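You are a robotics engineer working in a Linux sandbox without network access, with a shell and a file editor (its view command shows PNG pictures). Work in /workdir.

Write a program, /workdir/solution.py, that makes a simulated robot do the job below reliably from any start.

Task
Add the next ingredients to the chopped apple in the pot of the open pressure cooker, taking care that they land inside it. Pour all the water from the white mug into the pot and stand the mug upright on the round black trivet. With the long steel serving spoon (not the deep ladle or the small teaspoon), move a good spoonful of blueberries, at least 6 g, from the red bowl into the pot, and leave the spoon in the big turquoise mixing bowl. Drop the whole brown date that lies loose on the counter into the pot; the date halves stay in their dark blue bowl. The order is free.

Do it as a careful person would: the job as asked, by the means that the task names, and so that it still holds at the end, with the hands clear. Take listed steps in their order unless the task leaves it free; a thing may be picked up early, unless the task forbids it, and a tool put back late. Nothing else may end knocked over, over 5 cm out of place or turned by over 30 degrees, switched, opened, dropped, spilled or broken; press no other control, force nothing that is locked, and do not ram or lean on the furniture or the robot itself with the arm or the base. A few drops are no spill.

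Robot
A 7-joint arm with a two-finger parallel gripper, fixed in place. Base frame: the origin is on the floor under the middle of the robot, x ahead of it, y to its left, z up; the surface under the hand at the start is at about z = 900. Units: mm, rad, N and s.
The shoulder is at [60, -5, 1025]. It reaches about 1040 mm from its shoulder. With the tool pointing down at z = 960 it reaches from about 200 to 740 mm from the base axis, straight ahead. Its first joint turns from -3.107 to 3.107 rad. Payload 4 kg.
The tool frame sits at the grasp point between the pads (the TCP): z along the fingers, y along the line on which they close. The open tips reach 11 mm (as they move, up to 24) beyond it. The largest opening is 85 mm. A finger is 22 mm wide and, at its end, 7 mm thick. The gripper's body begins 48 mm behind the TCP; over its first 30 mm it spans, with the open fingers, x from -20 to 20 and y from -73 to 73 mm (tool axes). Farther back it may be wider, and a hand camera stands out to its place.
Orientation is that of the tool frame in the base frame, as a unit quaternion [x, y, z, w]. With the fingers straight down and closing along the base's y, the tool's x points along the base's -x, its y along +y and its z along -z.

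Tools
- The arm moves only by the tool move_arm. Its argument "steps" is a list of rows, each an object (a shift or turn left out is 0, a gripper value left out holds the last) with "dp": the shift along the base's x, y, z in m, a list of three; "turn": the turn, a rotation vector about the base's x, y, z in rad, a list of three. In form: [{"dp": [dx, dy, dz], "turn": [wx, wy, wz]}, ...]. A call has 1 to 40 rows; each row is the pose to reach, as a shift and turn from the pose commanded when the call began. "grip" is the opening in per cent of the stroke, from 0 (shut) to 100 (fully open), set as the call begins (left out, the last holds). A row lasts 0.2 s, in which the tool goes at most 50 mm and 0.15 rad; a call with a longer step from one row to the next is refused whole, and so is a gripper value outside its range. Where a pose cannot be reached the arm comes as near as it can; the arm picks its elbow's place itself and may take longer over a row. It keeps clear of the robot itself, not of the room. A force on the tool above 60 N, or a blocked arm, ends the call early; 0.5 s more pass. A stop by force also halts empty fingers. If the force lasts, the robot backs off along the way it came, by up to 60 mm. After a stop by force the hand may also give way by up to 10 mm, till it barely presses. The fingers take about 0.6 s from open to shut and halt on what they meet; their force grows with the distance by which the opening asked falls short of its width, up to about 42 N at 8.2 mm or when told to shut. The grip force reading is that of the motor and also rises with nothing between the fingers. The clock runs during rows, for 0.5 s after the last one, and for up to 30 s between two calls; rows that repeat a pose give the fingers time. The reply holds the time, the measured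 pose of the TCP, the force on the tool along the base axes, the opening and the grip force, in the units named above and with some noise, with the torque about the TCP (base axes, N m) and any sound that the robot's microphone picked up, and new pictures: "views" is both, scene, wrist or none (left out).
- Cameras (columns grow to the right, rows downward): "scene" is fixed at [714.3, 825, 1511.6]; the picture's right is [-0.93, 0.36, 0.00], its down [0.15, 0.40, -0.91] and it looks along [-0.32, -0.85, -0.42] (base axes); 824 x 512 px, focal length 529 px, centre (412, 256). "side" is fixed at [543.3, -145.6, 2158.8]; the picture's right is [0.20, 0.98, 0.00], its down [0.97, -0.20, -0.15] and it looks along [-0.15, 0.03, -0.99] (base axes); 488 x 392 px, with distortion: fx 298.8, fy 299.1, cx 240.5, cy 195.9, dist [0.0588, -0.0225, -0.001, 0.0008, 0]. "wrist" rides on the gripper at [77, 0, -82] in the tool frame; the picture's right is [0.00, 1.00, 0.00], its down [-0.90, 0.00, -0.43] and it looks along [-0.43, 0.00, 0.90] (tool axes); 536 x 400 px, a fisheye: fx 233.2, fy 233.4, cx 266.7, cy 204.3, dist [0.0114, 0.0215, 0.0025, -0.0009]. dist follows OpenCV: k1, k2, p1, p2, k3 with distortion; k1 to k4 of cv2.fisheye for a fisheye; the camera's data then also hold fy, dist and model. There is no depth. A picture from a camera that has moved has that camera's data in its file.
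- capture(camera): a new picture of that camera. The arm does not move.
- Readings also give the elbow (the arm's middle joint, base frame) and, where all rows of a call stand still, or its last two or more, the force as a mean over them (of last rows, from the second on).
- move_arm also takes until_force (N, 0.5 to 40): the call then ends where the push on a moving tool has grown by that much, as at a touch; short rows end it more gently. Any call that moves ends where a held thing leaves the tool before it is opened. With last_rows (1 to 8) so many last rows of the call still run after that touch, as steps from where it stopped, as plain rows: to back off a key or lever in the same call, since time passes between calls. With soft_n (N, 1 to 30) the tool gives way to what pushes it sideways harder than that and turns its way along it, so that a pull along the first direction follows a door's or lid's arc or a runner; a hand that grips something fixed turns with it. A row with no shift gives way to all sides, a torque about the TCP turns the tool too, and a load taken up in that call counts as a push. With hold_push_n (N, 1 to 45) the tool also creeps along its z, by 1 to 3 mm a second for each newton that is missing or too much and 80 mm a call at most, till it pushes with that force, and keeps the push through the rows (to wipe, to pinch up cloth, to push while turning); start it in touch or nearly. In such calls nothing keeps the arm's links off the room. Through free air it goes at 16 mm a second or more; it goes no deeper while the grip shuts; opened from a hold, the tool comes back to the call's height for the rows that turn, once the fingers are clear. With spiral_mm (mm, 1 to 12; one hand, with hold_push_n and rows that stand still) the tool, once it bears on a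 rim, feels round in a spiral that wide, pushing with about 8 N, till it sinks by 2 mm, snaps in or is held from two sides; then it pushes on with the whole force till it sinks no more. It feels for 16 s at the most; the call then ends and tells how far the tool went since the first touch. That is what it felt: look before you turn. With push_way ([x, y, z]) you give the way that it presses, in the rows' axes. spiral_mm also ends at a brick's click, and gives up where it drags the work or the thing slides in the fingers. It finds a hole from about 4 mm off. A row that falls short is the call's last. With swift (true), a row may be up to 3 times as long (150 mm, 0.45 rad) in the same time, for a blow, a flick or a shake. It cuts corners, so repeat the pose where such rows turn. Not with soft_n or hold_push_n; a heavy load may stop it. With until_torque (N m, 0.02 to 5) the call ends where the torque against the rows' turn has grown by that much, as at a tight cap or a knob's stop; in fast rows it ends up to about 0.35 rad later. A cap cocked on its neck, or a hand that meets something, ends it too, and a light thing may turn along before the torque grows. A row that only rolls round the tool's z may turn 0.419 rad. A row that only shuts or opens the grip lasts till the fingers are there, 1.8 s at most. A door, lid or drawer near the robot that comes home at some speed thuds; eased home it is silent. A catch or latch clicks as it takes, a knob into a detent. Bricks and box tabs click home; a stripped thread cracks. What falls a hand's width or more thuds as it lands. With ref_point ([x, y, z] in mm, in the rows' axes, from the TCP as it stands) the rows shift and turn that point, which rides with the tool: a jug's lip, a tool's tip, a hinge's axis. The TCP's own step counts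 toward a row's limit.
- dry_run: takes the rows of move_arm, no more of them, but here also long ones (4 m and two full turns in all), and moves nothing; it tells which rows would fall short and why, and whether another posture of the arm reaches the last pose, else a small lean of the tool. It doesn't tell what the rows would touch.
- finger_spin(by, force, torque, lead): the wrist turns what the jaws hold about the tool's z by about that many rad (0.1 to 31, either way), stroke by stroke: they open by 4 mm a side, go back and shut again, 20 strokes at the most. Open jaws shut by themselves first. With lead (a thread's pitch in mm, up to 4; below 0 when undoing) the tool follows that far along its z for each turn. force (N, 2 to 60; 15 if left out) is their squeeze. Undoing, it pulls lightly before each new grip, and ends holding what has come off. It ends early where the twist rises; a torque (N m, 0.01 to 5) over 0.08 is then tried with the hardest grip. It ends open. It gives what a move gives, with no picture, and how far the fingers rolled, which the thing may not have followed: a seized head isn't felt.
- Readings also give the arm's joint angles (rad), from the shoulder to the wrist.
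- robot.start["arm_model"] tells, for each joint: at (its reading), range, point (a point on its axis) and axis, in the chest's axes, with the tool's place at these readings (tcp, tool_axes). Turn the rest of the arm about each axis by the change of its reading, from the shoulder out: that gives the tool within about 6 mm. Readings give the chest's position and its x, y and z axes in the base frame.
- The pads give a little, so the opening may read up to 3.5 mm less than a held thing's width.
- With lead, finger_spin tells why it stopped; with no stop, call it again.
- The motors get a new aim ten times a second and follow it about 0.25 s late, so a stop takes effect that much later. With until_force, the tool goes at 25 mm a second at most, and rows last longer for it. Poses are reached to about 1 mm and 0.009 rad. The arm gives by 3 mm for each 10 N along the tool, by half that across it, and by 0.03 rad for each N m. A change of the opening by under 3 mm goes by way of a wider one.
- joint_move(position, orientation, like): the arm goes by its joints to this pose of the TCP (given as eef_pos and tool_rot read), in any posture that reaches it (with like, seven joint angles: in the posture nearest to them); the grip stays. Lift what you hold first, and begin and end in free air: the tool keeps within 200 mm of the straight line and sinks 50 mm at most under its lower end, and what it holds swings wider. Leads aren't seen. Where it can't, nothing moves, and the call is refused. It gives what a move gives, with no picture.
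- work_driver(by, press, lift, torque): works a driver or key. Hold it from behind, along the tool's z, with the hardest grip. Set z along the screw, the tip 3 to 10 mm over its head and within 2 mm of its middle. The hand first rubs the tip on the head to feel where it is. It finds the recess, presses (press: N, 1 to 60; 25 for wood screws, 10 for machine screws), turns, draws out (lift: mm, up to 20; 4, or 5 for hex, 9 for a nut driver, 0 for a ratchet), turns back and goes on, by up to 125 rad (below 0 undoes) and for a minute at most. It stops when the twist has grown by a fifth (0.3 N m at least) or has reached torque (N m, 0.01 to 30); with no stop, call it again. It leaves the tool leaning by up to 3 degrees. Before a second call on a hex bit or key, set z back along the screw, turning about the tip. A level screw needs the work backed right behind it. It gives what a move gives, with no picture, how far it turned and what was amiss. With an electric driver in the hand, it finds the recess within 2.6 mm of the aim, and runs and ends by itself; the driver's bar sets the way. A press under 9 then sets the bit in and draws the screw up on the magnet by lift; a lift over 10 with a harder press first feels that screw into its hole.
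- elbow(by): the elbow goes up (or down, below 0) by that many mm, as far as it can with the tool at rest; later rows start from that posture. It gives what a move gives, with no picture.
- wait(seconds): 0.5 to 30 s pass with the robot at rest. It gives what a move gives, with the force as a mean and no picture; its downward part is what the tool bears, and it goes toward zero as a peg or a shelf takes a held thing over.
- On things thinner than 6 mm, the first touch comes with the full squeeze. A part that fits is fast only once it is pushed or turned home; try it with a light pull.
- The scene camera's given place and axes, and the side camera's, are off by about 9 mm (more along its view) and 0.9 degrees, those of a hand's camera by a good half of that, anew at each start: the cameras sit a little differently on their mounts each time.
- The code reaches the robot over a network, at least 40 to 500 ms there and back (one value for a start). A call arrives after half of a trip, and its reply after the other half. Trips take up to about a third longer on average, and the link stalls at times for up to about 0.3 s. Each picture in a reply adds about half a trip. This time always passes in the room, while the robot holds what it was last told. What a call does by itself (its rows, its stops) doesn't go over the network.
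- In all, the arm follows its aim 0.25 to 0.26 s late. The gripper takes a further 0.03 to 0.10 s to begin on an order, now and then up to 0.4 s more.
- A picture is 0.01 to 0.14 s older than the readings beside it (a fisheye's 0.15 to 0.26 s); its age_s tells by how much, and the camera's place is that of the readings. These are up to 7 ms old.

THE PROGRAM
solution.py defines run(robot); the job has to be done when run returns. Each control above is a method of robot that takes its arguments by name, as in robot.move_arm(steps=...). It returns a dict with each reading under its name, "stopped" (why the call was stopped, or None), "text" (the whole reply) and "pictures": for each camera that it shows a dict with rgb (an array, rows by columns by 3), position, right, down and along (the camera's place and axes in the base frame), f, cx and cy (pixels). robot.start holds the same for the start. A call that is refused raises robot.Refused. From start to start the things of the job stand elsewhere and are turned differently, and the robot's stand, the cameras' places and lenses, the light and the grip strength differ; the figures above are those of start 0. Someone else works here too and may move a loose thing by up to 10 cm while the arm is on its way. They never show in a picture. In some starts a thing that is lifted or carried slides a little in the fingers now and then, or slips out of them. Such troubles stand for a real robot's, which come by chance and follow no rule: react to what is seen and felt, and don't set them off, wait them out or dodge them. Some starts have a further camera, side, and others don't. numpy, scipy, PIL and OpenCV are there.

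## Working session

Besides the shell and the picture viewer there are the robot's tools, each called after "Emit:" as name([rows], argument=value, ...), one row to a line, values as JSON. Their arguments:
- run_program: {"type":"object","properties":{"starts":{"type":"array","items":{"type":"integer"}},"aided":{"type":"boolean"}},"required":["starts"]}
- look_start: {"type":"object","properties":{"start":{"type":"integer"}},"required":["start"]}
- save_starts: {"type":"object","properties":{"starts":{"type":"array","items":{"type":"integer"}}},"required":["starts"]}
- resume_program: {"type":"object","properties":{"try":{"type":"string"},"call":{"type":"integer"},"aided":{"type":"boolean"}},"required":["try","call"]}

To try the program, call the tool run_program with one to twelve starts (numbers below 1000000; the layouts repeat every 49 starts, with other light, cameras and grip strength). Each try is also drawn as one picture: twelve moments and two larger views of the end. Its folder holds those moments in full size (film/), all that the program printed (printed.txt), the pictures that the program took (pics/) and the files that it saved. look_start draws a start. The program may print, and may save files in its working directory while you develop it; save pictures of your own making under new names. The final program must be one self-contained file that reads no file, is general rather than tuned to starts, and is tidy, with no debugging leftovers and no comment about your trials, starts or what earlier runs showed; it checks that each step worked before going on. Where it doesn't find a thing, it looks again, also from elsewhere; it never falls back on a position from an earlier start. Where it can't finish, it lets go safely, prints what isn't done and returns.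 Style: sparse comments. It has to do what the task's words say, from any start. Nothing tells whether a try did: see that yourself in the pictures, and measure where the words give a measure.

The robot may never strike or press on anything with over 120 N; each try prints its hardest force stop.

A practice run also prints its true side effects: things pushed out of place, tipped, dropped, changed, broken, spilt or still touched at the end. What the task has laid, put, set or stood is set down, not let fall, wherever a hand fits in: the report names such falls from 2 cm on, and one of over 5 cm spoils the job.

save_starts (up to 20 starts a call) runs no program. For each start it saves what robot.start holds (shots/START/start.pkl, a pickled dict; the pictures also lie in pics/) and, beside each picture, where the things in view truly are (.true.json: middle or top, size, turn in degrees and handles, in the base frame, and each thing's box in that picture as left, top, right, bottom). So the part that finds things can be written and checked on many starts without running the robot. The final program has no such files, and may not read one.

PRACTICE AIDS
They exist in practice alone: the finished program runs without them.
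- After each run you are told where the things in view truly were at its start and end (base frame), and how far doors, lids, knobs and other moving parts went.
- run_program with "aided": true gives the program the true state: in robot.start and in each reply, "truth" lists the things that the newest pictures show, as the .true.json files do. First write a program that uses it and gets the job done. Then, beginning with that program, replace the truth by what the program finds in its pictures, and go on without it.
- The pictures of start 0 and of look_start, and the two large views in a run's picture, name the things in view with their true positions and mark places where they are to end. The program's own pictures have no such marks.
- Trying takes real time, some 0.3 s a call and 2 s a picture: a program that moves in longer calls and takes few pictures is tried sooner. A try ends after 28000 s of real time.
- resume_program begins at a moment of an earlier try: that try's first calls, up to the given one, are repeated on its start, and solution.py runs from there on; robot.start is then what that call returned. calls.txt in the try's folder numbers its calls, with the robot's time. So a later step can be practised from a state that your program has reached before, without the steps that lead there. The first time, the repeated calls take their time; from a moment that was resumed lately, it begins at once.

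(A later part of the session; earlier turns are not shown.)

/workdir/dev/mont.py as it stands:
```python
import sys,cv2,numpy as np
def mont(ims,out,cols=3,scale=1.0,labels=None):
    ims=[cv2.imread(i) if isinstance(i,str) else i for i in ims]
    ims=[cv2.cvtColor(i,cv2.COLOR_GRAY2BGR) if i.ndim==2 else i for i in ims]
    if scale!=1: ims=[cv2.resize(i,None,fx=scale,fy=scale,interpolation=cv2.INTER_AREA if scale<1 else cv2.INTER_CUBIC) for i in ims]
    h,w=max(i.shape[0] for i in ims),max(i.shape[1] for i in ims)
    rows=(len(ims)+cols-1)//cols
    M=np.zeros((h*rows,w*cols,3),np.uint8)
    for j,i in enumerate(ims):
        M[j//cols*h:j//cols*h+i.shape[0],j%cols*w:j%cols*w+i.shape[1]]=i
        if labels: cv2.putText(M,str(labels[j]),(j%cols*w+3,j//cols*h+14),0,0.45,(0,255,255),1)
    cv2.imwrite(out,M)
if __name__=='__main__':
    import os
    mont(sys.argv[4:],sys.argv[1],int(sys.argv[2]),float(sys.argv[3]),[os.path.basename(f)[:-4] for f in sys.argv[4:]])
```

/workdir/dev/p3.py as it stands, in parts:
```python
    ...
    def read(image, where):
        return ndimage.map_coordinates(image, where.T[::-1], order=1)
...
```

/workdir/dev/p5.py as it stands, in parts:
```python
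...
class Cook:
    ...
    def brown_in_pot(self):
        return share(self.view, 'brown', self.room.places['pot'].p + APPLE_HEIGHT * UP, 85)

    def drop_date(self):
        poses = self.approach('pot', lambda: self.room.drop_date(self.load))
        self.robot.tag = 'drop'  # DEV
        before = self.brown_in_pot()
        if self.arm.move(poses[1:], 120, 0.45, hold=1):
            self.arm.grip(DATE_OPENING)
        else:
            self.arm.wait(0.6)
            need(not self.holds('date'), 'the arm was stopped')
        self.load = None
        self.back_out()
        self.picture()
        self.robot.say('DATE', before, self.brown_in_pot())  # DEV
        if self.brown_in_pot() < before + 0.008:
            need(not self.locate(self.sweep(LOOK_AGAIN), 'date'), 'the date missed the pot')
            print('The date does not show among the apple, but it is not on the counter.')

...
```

```bash
cd /workdir; sed -i "s/APPLE_HEIGHT \* UP, 85)/APPLE_HEIGHT * UP, 60)/; s/before + 0.008/before + 0.015/" dev/p5.py; grep -n "APPLE_HEIGHT \* UP\|before + 0" dev/p5.py
cat > dev/final.sh <<'E'
cd /workdir; cat dev/p0.py dev/p1.py dev/p2.py dev/p3.py dev/p4.py dev/p5.py | grep -v '# DEV$' > solution.py; python3 -c "import ast;ast.parse(open('solution.py').read())"; cp solution.py dev/final.py
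E
sh dev/final.sh; python3 -m pyflakes solution.py 2>&1 | head; sh dev/mk.sh
```

```text
297:        return share(self.view, 'brown', self.room.places['pot'].p + APPLE_HEIGHT * UP, 60)
312:        if self.brown_in_pot() < before + 0.015:
python3.13: No module named pyflakes
```

Emit:
run_program(starts=[52,66,86,76,68,72])

```text
start 52: the program ran to its end; ended at 376 s after 158 calls; force stops 0; side effects: none; picture: runs/040_start52/film.png
truly, at the start (base frame, mm): mug middle [431.0, -369.0, 947.0], turned -179.0 degrees; inner pot middle [782.0, -150.0, 1056.0], turned -57.0 degrees; trivet middle [390.0, -30.0, 909.0], turned -90.0 degrees; serving spoon middle [263.0, -324.0, 911.0], turned -83.0 degrees; blueberry bowl middle [480.0, 190.0, 928.0], turned -90.0 degrees; mixing bowl middle [280.0, 140.0, 943.0], turned -90.0 degrees; date middle [421.0, -248.0, 910.0], turned 73.0 degrees; pressure key middle [659.0, -186.0, 1053.0], slid to -0.0 (shut 0.0, open 2.0); steam key middle [659.0, -186.0, 1032.0], slid to -0.0 (shut 0.0, open 2.0); stop key middle [659.0, -186.0, 1004.0], slid to -0.0 (shut 0.0, open 2.0); spatula middle [567.0, -35.0, 927.0], turned 64.0 degrees; apple piece middle [715.0, -126.0, 1047.0], turned -58.0 degrees; apple piece middle [717.0, -178.0, 1040.0], turned 76.0 degrees; apple piece middle [722.0, -144.0, 1025.0], turned -108.0 degrees; apple piece middle [735.0, -176.0, 1057.0], turned 129.0 degrees; minutes dial middle [669.0, -225.0, 976.0], turned to 0.0 degrees (shut 0.0, open 270.0)
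truly, at the end (base frame, mm): mug middle [383.0, -40.0, 965.0], turned -126.0 degrees; inner pot middle [782.0, -150.0, 1056.0], turned -57.0 degrees; trivet middle [390.0, -30.0, 909.0], turned -90.0 degrees; serving spoon middle [218.0, 170.0, 970.0], turned -27.0 degrees; blueberry bowl middle [480.0, 190.0, 928.0], turned -90.0 degrees; mixing bowl middle [280.0, 140.0, 943.0], turned -90.0 degrees; date middle [807.0, -147.0, 1057.0], turned -8.0 degrees; spatula middle [567.0, -35.0, 927.0], turned 64.0 degrees; pressure key middle [659.0, -186.0, 1053.0], slid to -0.0 (shut 0.0, open 2.0); steam key middle [659.0, -186.0, 1032.0], slid to -0.0 (shut 0.0, open 2.0); stop key middle [659.0, -186.0, 1004.0], slid to -0.0 (shut 0.0, open 2.0); apple piece middle [715.0, -126.0, 1047.0], turned -58.0 degrees; minutes dial middle [669.0, -225.0, 976.0], turned to 0.0 degrees (shut 0.0, open 270.0); apple piece middle [722.0, -144.0, 1025.0], turned -108.0 degrees; apple piece middle [717.0, -178.0, 1039.0], turned 75.0 degrees; date bowl middle [643.0, 92.0, 919.0], turned -90.0 degrees
truly, parts that move: pressure key slides from 0 (shut) to 2 (open) mm: -0 at the start, -0 to -0 on the way, -0 at the end; steam key slides from 0 (shut) to 2 (open) mm: -0 at the start, -0 to -0 on the way, -0 at the end; stop key slides from 0 (shut) to 2 (open) mm: -0 at the start, -0 to -0 on the way, -0 at the end; minutes dial turns from 0 (shut) to 270 (open) degrees: 0 at the start, 0 to 0 on the way, 0 at the end; simmer key slides from 0 (shut) to 2 (open) mm: -0 at the start, -0 to -0 on the way, -0 at the end; warm key slides from 0 (shut) to 2 (open) mm: -0 at the start, -0 to -0 on the way, -0 at the end; start key slides from 0 (shut) to 2 (open) mm: -0 at the start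, -0 to -0 on the way, -0 at the end; dial turns from 0 (shut) to 355 (open) degrees: 0 at the start, 0 to 0 on the way, 0 at the end
All done.

start 66: the program ran to its end; ended at 346 s after 159 calls; force stops 0; side effects: none; picture: runs/040_start66/film.png
truly, at the start (base frame, mm): mug middle [414.0, -472.0, 947.0], turned 22.0 degrees; inner pot middle [782.0, -150.0, 1056.0], turned -57.0 degrees; trivet middle [390.0, -30.0, 909.0], turned -90.0 degrees; serving spoon middle [255.0, -418.0, 911.0], turned 70.0 degrees; blueberry bowl middle [480.0, 190.0, 928.0], turned -90.0 degrees; mixing bowl middle [280.0, 140.0, 943.0], turned -90.0 degrees; date middle [358.0, -214.0, 910.0], turned 101.0 degrees; spatula middle [567.0, -35.0, 927.0], turned 64.0 degrees; date bowl middle [643.0, 92.0, 919.0], turned -90.0 degrees; date half middle [653.0, 107.0, 912.0], turned 26.0 degrees; date half middle [653.0, 73.0, 912.0], turned 0.0 degrees; apple piece middle [715.0, -126.0, 1047.0], turned -58.0 degrees; apple piece middle [752.0, -95.0, 1050.0], turned -147.0 degrees; pressure key middle [659.0, -186.0, 1053.0], slid to -0.0 (shut 0.0, open 2.0); steam key middle [659.0, -186.0, 1032.0], slid to -0.0 (shut 0.0, open 2.0); apple piece middle [777.0, -81.0, 1048.0], turned -123.0 degrees
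truly, at the end (base frame, mm): mug middle [401.0, -11.0, 965.0], turned 55.0 degrees; inner pot middle [782.0, -150.0, 1056.0], turned -57.0 degrees; trivet middle [390.0, -30.0, 909.0], turned -90.0 degrees; serving spoon middle [229.0, 185.0, 970.0], turned -43.0 degrees; blueberry bowl middle [480.0, 190.0, 928.0], turned -90.0 degrees; mixing bowl middle [280.0, 140.0, 943.0], turned -90.0 degrees; date middle [799.0, -143.0, 1052.0], turned -77.0 degrees; spatula middle [567.0, -35.0, 927.0], turned 64.0 degrees; pressure key middle [659.0, -186.0, 1053.0], slid to -0.0 (shut 0.0, open 2.0); steam key middle [659.0, -186.0, 1032.0], slid to -0.0 (shut 0.0, open 2.0); stop key middle [659.0, -186.0, 1004.0], slid to -0.0 (shut 0.0, open 2.0); apple piece middle [715.0, -126.0, 1047.0], turned -58.0 degrees; minutes dial middle [669.0, -225.0, 976.0], turned to 0.0 degrees (shut 0.0, open 270.0); date bowl middle [643.0, 92.0, 919.0], turned -90.0 degrees; date half middle [653.0, 73.0, 912.0], turned 0.0 degrees; simmer key middle [701.0, -249.0, 1053.0], slid to -0.0 (shut 0.0, open 2.0)
truly, parts that move: pressure key slides from 0 (shut) to 2 (open) mm: -0 at the start, -0 to -0 on the way, -0 at the end; steam key slides from 0 (shut) to 2 (open) mm: -0 at the start, -0 to -0 on the way, -0 at the end; stop key slides from 0 (shut) to 2 (open) mm: -0 at the start, -0 to -0 on the way, -0 at the end; simmer key slides from 0 (shut) to 2 (open) mm: -0 at the start, -0 to -0 on the way, -0 at the end; warm key slides from 0 (shut) to 2 (open) mm: -0 at the start, -0 to -0 on the way, -0 at the end; minutes dial turns from 0 (shut) to 270 (open) degrees: 0 at the start, 0 to 0 on the way, 0 at the end; start key slides from 0 (shut) to 2 (open) mm: -0 at the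 start, -0 to -0 on the way, -0 at the end; dial turns from 0 (shut) to 355 (open) degrees: 0 at the start, 0 to 0 on the way, 0 at the end
All done.

start 86: the program ran to its end; ended at 581 s after 224 calls; force stops 0; side effects: none; picture: runs/040_start86/film.png
truly, at the start (base frame, mm): mug middle [386.0, -452.0, 947.0], turned 11.0 degrees; inner pot middle [782.0, -200.0, 1056.0], turned -57.0 degrees; trivet middle [343.0, -123.0, 909.0], turned -90.0 degrees; serving spoon middle [241.0, -432.0, 911.0], turned 99.0 degrees; blueberry bowl middle [480.0, 140.0, 928.0], turned -90.0 degrees; mixing bowl middle [280.0, 90.0, 943.0], turned -90.0 degrees; date middle [370.0, -285.0, 910.0], turned -105.0 degrees; spatula middle [567.0, -85.0, 927.0], turned 64.0 degrees; date bowl middle [643.0, 42.0, 919.0], turned -90.0 degrees; date half middle [653.0, 57.0, 912.0], turned 26.0 degrees; date half middle [653.0, 23.0, 912.0], turned 0.0 degrees; pressure key middle [659.0, -236.0, 1053.0], slid to -0.0 (shut 0.0, open 2.0); steam key middle [659.0, -236.0, 1032.0], slid to -0.0 (shut 0.0, open 2.0); apple piece middle [715.0, -176.0, 1047.0], turned -58.0 degrees; stop key middle [659.0, -236.0, 1004.0], slid to -0.0 (shut 0.0, open 2.0); apple piece middle [752.0, -145.0, 1050.0], turned -147.0 degrees
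truly, at the end (base frame, mm): mug middle [358.0, -108.0, 965.0], turned 36.0 degrees; inner pot middle [782.0, -200.0, 1056.0], turned -57.0 degrees; trivet middle [343.0, -123.0, 909.0], turned -90.0 degrees; serving spoon middle [237.0, 144.0, 970.0], turned -53.0 degrees; blueberry bowl middle [480.0, 140.0, 928.0], turned -90.0 degrees; mixing bowl middle [280.0, 90.0, 943.0], turned -90.0 degrees; date middle [819.0, -190.0, 1054.0], turned -102.0 degrees; spatula middle [567.0, -85.0, 927.0], turned 64.0 degrees; pressure key middle [659.0, -236.0, 1053.0], slid to -0.0 (shut 0.0, open 2.0); steam key middle [659.0, -236.0, 1032.0], slid to -0.0 (shut 0.0, open 2.0); stop key middle [659.0, -236.0, 1004.0], slid to -0.0 (shut 0.0, open 2.0); minutes dial middle [669.0, -275.0, 976.0], turned to 0.0 degrees (shut 0.0, open 270.0); apple piece middle [715.0, -176.0, 1047.0], turned -58.0 degrees; apple piece middle [717.0, -228.0, 1039.0], turned 75.0 degrees; simmer key middle [701.0, -299.0, 1053.0], slid to -0.0 (shut 0.0, open 2.0); warm key middle [701.0, -299.0, 1032.0], slid to -0.0 (shut 0.0, open 2.0)
truly, parts that move: pressure key slides from 0 (shut) to 2 (open) mm: -0 at the start, -0 to -0 on the way, -0 at the end; steam key slides from 0 (shut) to 2 (open) mm: -0 at the start, -0 to -0 on the way, -0 at the end; stop key slides from 0 (shut) to 2 (open) mm: -0 at the start, -0 to -0 on the way, -0 at the end; simmer key slides from 0 (shut) to 2 (open) mm: -0 at the start, -0 to -0 on the way, -0 at the end; warm key slides from 0 (shut) to 2 (open) mm: -0 at the start, -0 to -0 on the way, -0 at the end; minutes dial turns from 0 (shut) to 270 (open) degrees: 0 at the start, 0 to 0 on the way, 0 at the end; start key slides from 0 (shut) to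 2 (open) mm: -0 at the start, -0 to -0 on the way, -0 at the end; dial turns from 0 (shut) to 355 (open) degrees: 0 at the start, 0 to 0 on the way, 0 at the end
Trouble: the spoon was moved
Trouble: the mug sat badly between the pads
All done.

start 76: the program ran to its end; ended at 429 s after 209 calls; force stops 0; side effects: none; picture: runs/040_start76/film.png
truly, at the start (base frame, mm): mug middle [422.0, -568.0, 947.0], turned 180.0 degrees; inner pot middle [782.0, -150.0, 1056.0], turned -57.0 degrees; trivet middle [390.0, -30.0, 909.0], turned -90.0 degrees; serving spoon middle [300.0, -364.0, 911.0], turned 113.0 degrees; blueberry bowl middle [480.0, 190.0, 928.0], turned -90.0 degrees; mixing bowl middle [280.0, 140.0, 943.0], turned -90.0 degrees; date middle [225.0, -33.0, 910.0], turned -41.0 degrees; pressure key middle [659.0, -186.0, 1053.0], slid to -0.0 (shut 0.0, open 2.0); steam key middle [659.0, -186.0, 1032.0], slid to -0.0 (shut 0.0, open 2.0); stop key middle [659.0, -186.0, 1004.0], slid to -0.0 (shut 0.0, open 2.0); spatula middle [567.0, -35.0, 927.0], turned 64.0 degrees; apple piece middle [715.0, -126.0, 1047.0], turned -58.0 degrees; apple piece middle [735.0, -176.0, 1057.0], turned 129.0 degrees; minutes dial middle [669.0, -225.0, 976.0], turned to 0.0 degrees (shut 0.0, open 270.0); simmer key middle [701.0, -249.0, 1053.0], slid to -0.0 (shut 0.0, open 2.0); apple piece middle [741.0, -105.0, 1031.0], turned -137.0 degrees
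truly, at the end (base frame, mm): mug middle [410.0, -25.0, 965.0], turned 4.0 degrees; inner pot middle [782.0, -150.0, 1056.0], turned -57.0 degrees; trivet middle [390.0, -30.0, 909.0], turned -90.0 degrees; serving spoon middle [218.0, 171.0, 970.0], turned -27.0 degrees; blueberry bowl middle [480.0, 190.0, 928.0], turned -90.0 degrees; mixing bowl middle [280.0, 140.0, 943.0], turned -90.0 degrees; date middle [814.0, -138.0, 1055.0], turned 58.0 degrees; spatula middle [567.0, -35.0, 927.0], turned 64.0 degrees; pressure key middle [659.0, -186.0, 1053.0], slid to -0.0 (shut 0.0, open 2.0); steam key middle [659.0, -186.0, 1032.0], slid to -0.0 (shut 0.0, open 2.0); stop key middle [659.0, -186.0, 1004.0], slid to -0.0 (shut 0.0, open 2.0); apple piece middle [715.0, -126.0, 1047.0], turned -58.0 degrees; minutes dial middle [669.0, -225.0, 976.0], turned to 0.0 degrees (shut 0.0, open 270.0); date bowl middle [643.0, 92.0, 919.0], turned -90.0 degrees; date half middle [653.0, 73.0, 912.0], turned 0.0 degrees; simmer key middle [701.0, -249.0, 1053.0], slid to -0.0 (shut 0.0, open 2.0)
truly, parts that move: pressure key slides from 0 (shut) to 2 (open) mm: -0 at the start, -0 to -0 on the way, -0 at the end; steam key slides from 0 (shut) to 2 (open) mm: -0 at the start, -0 to -0 on the way, -0 at the end; stop key slides from 0 (shut) to 2 (open) mm: -0 at the start, -0 to -0 on the way, -0 at the end; minutes dial turns from 0 (shut) to 270 (open) degrees: 0 at the start, 0 to 0 on the way, 0 at the end; simmer key slides from 0 (shut) to 2 (open) mm: -0 at the start, -0 to -0 on the way, -0 at the end; warm key slides from 0 (shut) to 2 (open) mm: -0 at the start, -0 to -0 on the way, -0 at the end; start key slides from 0 (shut) to 2 (open) mm: -0 at the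 start, -0 to -0 on the way, -0 at the end; dial turns from 0 (shut) to 355 (open) degrees: 0 at the start, 0 to 0 on the way, 0 at the end
Trouble: the spoon was moved
All done.

start 68: the program ran to its end; ended at 341 s after 165 calls; force stops 0; side effects: none; picture: runs/040_start68/film.png
truly, at the start (base frame, mm): mug middle [331.0, -523.0, 947.0], turned -96.0 degrees; inner pot middle [832.0, -150.0, 1056.0], turned -57.0 degrees; trivet middle [440.0, -30.0, 909.0], turned -90.0 degrees; serving spoon middle [365.0, -310.0, 911.0], turned 97.0 degrees; blueberry bowl middle [530.0, 190.0, 928.0], turned -90.0 degrees; mixing bowl middle [330.0, 140.0, 943.0], turned -90.0 degrees; date middle [468.0, -248.0, 910.0], turned 46.0 degrees; pressure key middle [709.0, -186.0, 1053.0], slid to -0.0 (shut 0.0, open 2.0); steam key middle [709.0, -186.0, 1032.0], slid to -0.0 (shut 0.0, open 2.0); spatula middle [617.0, -35.0, 927.0], turned 64.0 degrees; stop key middle [709.0, -186.0, 1004.0], slid to -0.0 (shut 0.0, open 2.0); apple piece middle [765.0, -126.0, 1047.0], turned -58.0 degrees; minutes dial middle [719.0, -225.0, 976.0], turned to 0.0 degrees (shut 0.0, open 270.0); simmer key middle [751.0, -249.0, 1053.0], slid to -0.0 (shut 0.0, open 2.0); apple piece middle [785.0, -176.0, 1057.0], turned 129.0 degrees; warm key middle [751.0, -249.0, 1032.0], slid to -0.0 (shut 0.0, open 2.0)
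truly, at the end (base frame, mm): mug middle [450.0, -12.0, 965.0], turned 66.0 degrees; inner pot middle [832.0, -150.0, 1056.0], turned -57.0 degrees; trivet middle [440.0, -30.0, 909.0], turned -90.0 degrees; serving spoon middle [270.0, 176.0, 970.0], turned -32.0 degrees; blueberry bowl middle [530.0, 190.0, 928.0], turned -90.0 degrees; mixing bowl middle [330.0, 140.0, 943.0], turned -90.0 degrees; date middle [863.0, -138.0, 1056.0], turned -62.0 degrees; spatula middle [617.0, -35.0, 927.0], turned 64.0 degrees; pressure key middle [709.0, -186.0, 1053.0], slid to -0.0 (shut 0.0, open 2.0); steam key middle [709.0, -186.0, 1032.0], slid to -0.0 (shut 0.0, open 2.0); stop key middle [709.0, -186.0, 1004.0], slid to -0.0 (shut 0.0, open 2.0); apple piece middle [765.0, -126.0, 1047.0], turned -58.0 degrees; minutes dial middle [719.0, -225.0, 976.0], turned to 0.0 degrees (shut 0.0, open 270.0); date bowl middle [693.0, 92.0, 919.0], turned -90.0 degrees; date half middle [703.0, 73.0, 912.0], turned 0.0 degrees; apple piece middle [790.0, -105.0, 1031.0], turned -138.0 degrees
truly, parts that move: pressure key slides from 0 (shut) to 2 (open) mm: -0 at the start, -0 to -0 on the way, -0 at the end; steam key slides from 0 (shut) to 2 (open) mm: -0 at the start, -0 to -0 on the way, -0 at the end; stop key slides from 0 (shut) to 2 (open) mm: -0 at the start, -0 to -0 on the way, -0 at the end; minutes dial turns from 0 (shut) to 270 (open) degrees: 0 at the start, 0 to 0 on the way, 0 at the end; simmer key slides from 0 (shut) to 2 (open) mm: -0 at the start, -0 to -0 on the way, -0 at the end; warm key slides from 0 (shut) to 2 (open) mm: -0 at the start, -0 to -0 on the way, -0 at the end; dial turns from 0 (shut) to 355 (open) degrees: 0 at the start, 0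 to 0 on the way, 0 at the end; start key slides from 0 (shut) to 2 (open) mm: -0 at the start, -0 to -0 on the way, -0 at the end
All done.

start 72: the program ran to its end; ended at 322 s after 157 calls; force stops 0; side effects: none; picture: runs/040_start72/film.png
truly, at the start (base frame, mm): mug middle [367.0, -552.0, 947.0], turned -36.0 degrees; inner pot middle [782.0, -150.0, 1056.0], turned -57.0 degrees; trivet middle [390.0, -30.0, 909.0], turned -90.0 degrees; serving spoon middle [226.0, -190.0, 911.0], turned -81.0 degrees; blueberry bowl middle [480.0, 190.0, 928.0], turned -90.0 degrees; mixing bowl middle [280.0, 140.0, 943.0], turned -90.0 degrees; date middle [460.0, -265.0, 910.0], turned 108.0 degrees; spatula middle [567.0, -35.0, 927.0], turned 64.0 degrees; date bowl middle [643.0, 92.0, 919.0], turned -90.0 degrees; date half middle [653.0, 107.0, 912.0], turned 26.0 degrees; date half middle [653.0, 73.0, 912.0], turned 0.0 degrees; apple piece middle [715.0, -126.0, 1047.0], turned -58.0 degrees; apple piece middle [752.0, -95.0, 1050.0], turned -147.0 degrees; apple piece middle [741.0, -105.0, 1031.0], turned -137.0 degrees; pressure key middle [659.0, -186.0, 1053.0], slid to -0.0 (shut 0.0, open 2.0); steam key middle [659.0, -186.0, 1032.0], slid to -0.0 (shut 0.0, open 2.0)
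truly, at the end (base frame, mm): mug middle [403.0, -15.0, 965.0], turned 49.0 degrees; inner pot middle [782.0, -150.0, 1056.0], turned -57.0 degrees; trivet middle [390.0, -30.0, 909.0], turned -90.0 degrees; serving spoon middle [227.0, 188.0, 971.0], turned -43.0 degrees; blueberry bowl middle [480.0, 190.0, 928.0], turned -90.0 degrees; mixing bowl middle [280.0, 140.0, 943.0], turned -90.0 degrees; date middle [819.0, -152.0, 1060.0], turned -7.0 degrees; spatula middle [567.0, -35.0, 927.0], turned 64.0 degrees; pressure key middle [659.0, -186.0, 1053.0], slid to -0.0 (shut 0.0, open 2.0); steam key middle [659.0, -186.0, 1032.0], slid to -0.0 (shut 0.0, open 2.0); stop key middle [659.0, -186.0, 1004.0], slid to -0.0 (shut 0.0, open 2.0); apple piece middle [715.0, -126.0, 1047.0], turned -58.0 degrees; minutes dial middle [669.0, -225.0, 976.0], turned to 0.0 degrees (shut 0.0, open 270.0); apple piece middle [722.0, -144.0, 1025.0], turned -108.0 degrees; apple piece middle [717.0, -178.0, 1040.0], turned 75.0 degrees; date bowl middle [643.0, 92.0, 919.0], turned -90.0 degrees
truly, parts that move: pressure key slides from 0 (shut) to 2 (open) mm: -0 at the start, -0 to -0 on the way, -0 at the end; steam key slides from 0 (shut) to 2 (open) mm: -0 at the start, -0 to -0 on the way, -0 at the end; stop key slides from 0 (shut) to 2 (open) mm: -0 at the start, -0 to -0 on the way, -0 at the end; simmer key slides from 0 (shut) to 2 (open) mm: -0 at the start, -0 to -0 on the way, -0 at the end; warm key slides from 0 (shut) to 2 (open) mm: -0 at the start, -0 to -0 on the way, -0 at the end; minutes dial turns from 0 (shut) to 270 (open) degrees: 0 at the start, 0 to 0 on the way, 0 at the end; start key slides from 0 (shut) to 2 (open) mm: -0 at the start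, -0 to -0 on the way, -0 at the end; dial turns from 0 (shut) to 355 (open) degrees: 0 at the start, 0 to 0 on the way, 0 at the end
All done.
```

```bash
cd /workdir; grep -l "leant\|hardest press" runs/040*/log.txt; for d in runs/040_start*; do echo $d $(grep -h "COUNT\|WEIGHT\|DATE\|LAID" $d/log.txt | sed -E 's/([0-9]\.[0-9]{3})[0-9]+/\1/g' | tr '\n' ';'); done; grep -h "TROUBLE\|HELD.* mug\|stopped" runs/040_start86/log.txt | cut -c1-120; cat dev/look.py; python3 dev/look.py a 040_start52 040_start66 040_start86 040_start76 040_start68 040_start72
```

```text
runs/040_start52 DATE 0.032 0.075;COUNT 20;COUNT 0;LAID 0.816;WEIGHT 4.38 3.06;
runs/040_start66 DATE 0.031 0.075;COUNT 21;COUNT 0;LAID 0.815;WEIGHT 4.47 2.81;
runs/040_start68 DATE 0.035 0.098;COUNT 23;COUNT 0;LAID 0.804;WEIGHT 4.63 2.86;
runs/040_start72 DATE 0.033 0.071;COUNT 19;COUNT 0;LAID 0.820;WEIGHT 4.59 2.9;
runs/040_start76 DATE 0.036 0.098;COUNT 18;COUNT 0;LAID 0.804;WEIGHT 4.55 2.92;
runs/040_start86 DATE 0.025 0.083;COUNT 21;COUNT 0;LAID 0.813;WEIGHT 4.53 3.01;
TROUBLE the spoon was moved
  #105 move t270 p[279.6, -484.1, 927.0] h-135 l0 b0 F[0.4, -0.6, 1.5] M[0.01, -0.03, -0.01] w0.0 f27.7 q[-1.1, 0.6, 0.0
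HELD take mug mug score 0.70 slide 33.4 
  #173 move t442 p[366.4, -455.6, 1009.3] h12 l55 b-0 F[0.2, 0.0, -3.1] M[-0.03, 0.04, -0.03] w77.9 f34.0 q[-1.5, 0.6, -
TROUBLE the mug sat badly between the pads
HELD take mug mug score 0.76 slide 2.0 
HELD near pot mug score 0.74 slide 4.9 
HELD near trivet mug score 0.84 slide 7.8 
HELD stand mug score 0.83 slide 1.9 
  #218 move t573 p[341.6, -120.0, 997.3] h36 l55 b0 F[0.0, 0.5, -2.6] M[0.0, 0.01, -0.03] w77.2 f34.1 q[-1.4, 0.3, -0.1,
# look.py out run... : berries after scoop, spoon after tip, mug at end of pour, last picture
import sys,pickle; sys.path.insert(0,'/workdir/dev')
from mont import mont
import numpy as np, cv2
ims=[];L=[]
for r in sys.argv[2:]:
    S=pickle.load(open(f'/workdir/runs/{r}/data.pkl','rb'))['shots']
    def last(tag,k=-1):
        c=[s for s in S if s['tag']==tag]; return c[k] if c else S[0]
    pre=[s for s in S if s['tag']=='near pot' and s.get('load')=='spoon'] or [S[0]]
    for s,(y,x,n) in [(last('drop'),(50,160,220)),(pre[-1],(30,187,160)),(last('tip'),(10,157,220)),(last('lay'),(0,117,300)),(last('pour'),(150,157,220)),(last('stand'),(80,137,260))]:
        im=((s['rgb'][y:y+n,x:x+n,::-1]/255.)**0.65*255).astype('u1')
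        ims.append(cv2.resize(im,(300,300),interpolation=cv2.INTER_CUBIC)); L.append('%s %d'%(r,s['call']))
mont(ims,'/workdir/v/'+sys.argv[1]+'.png',6,1,L)
```

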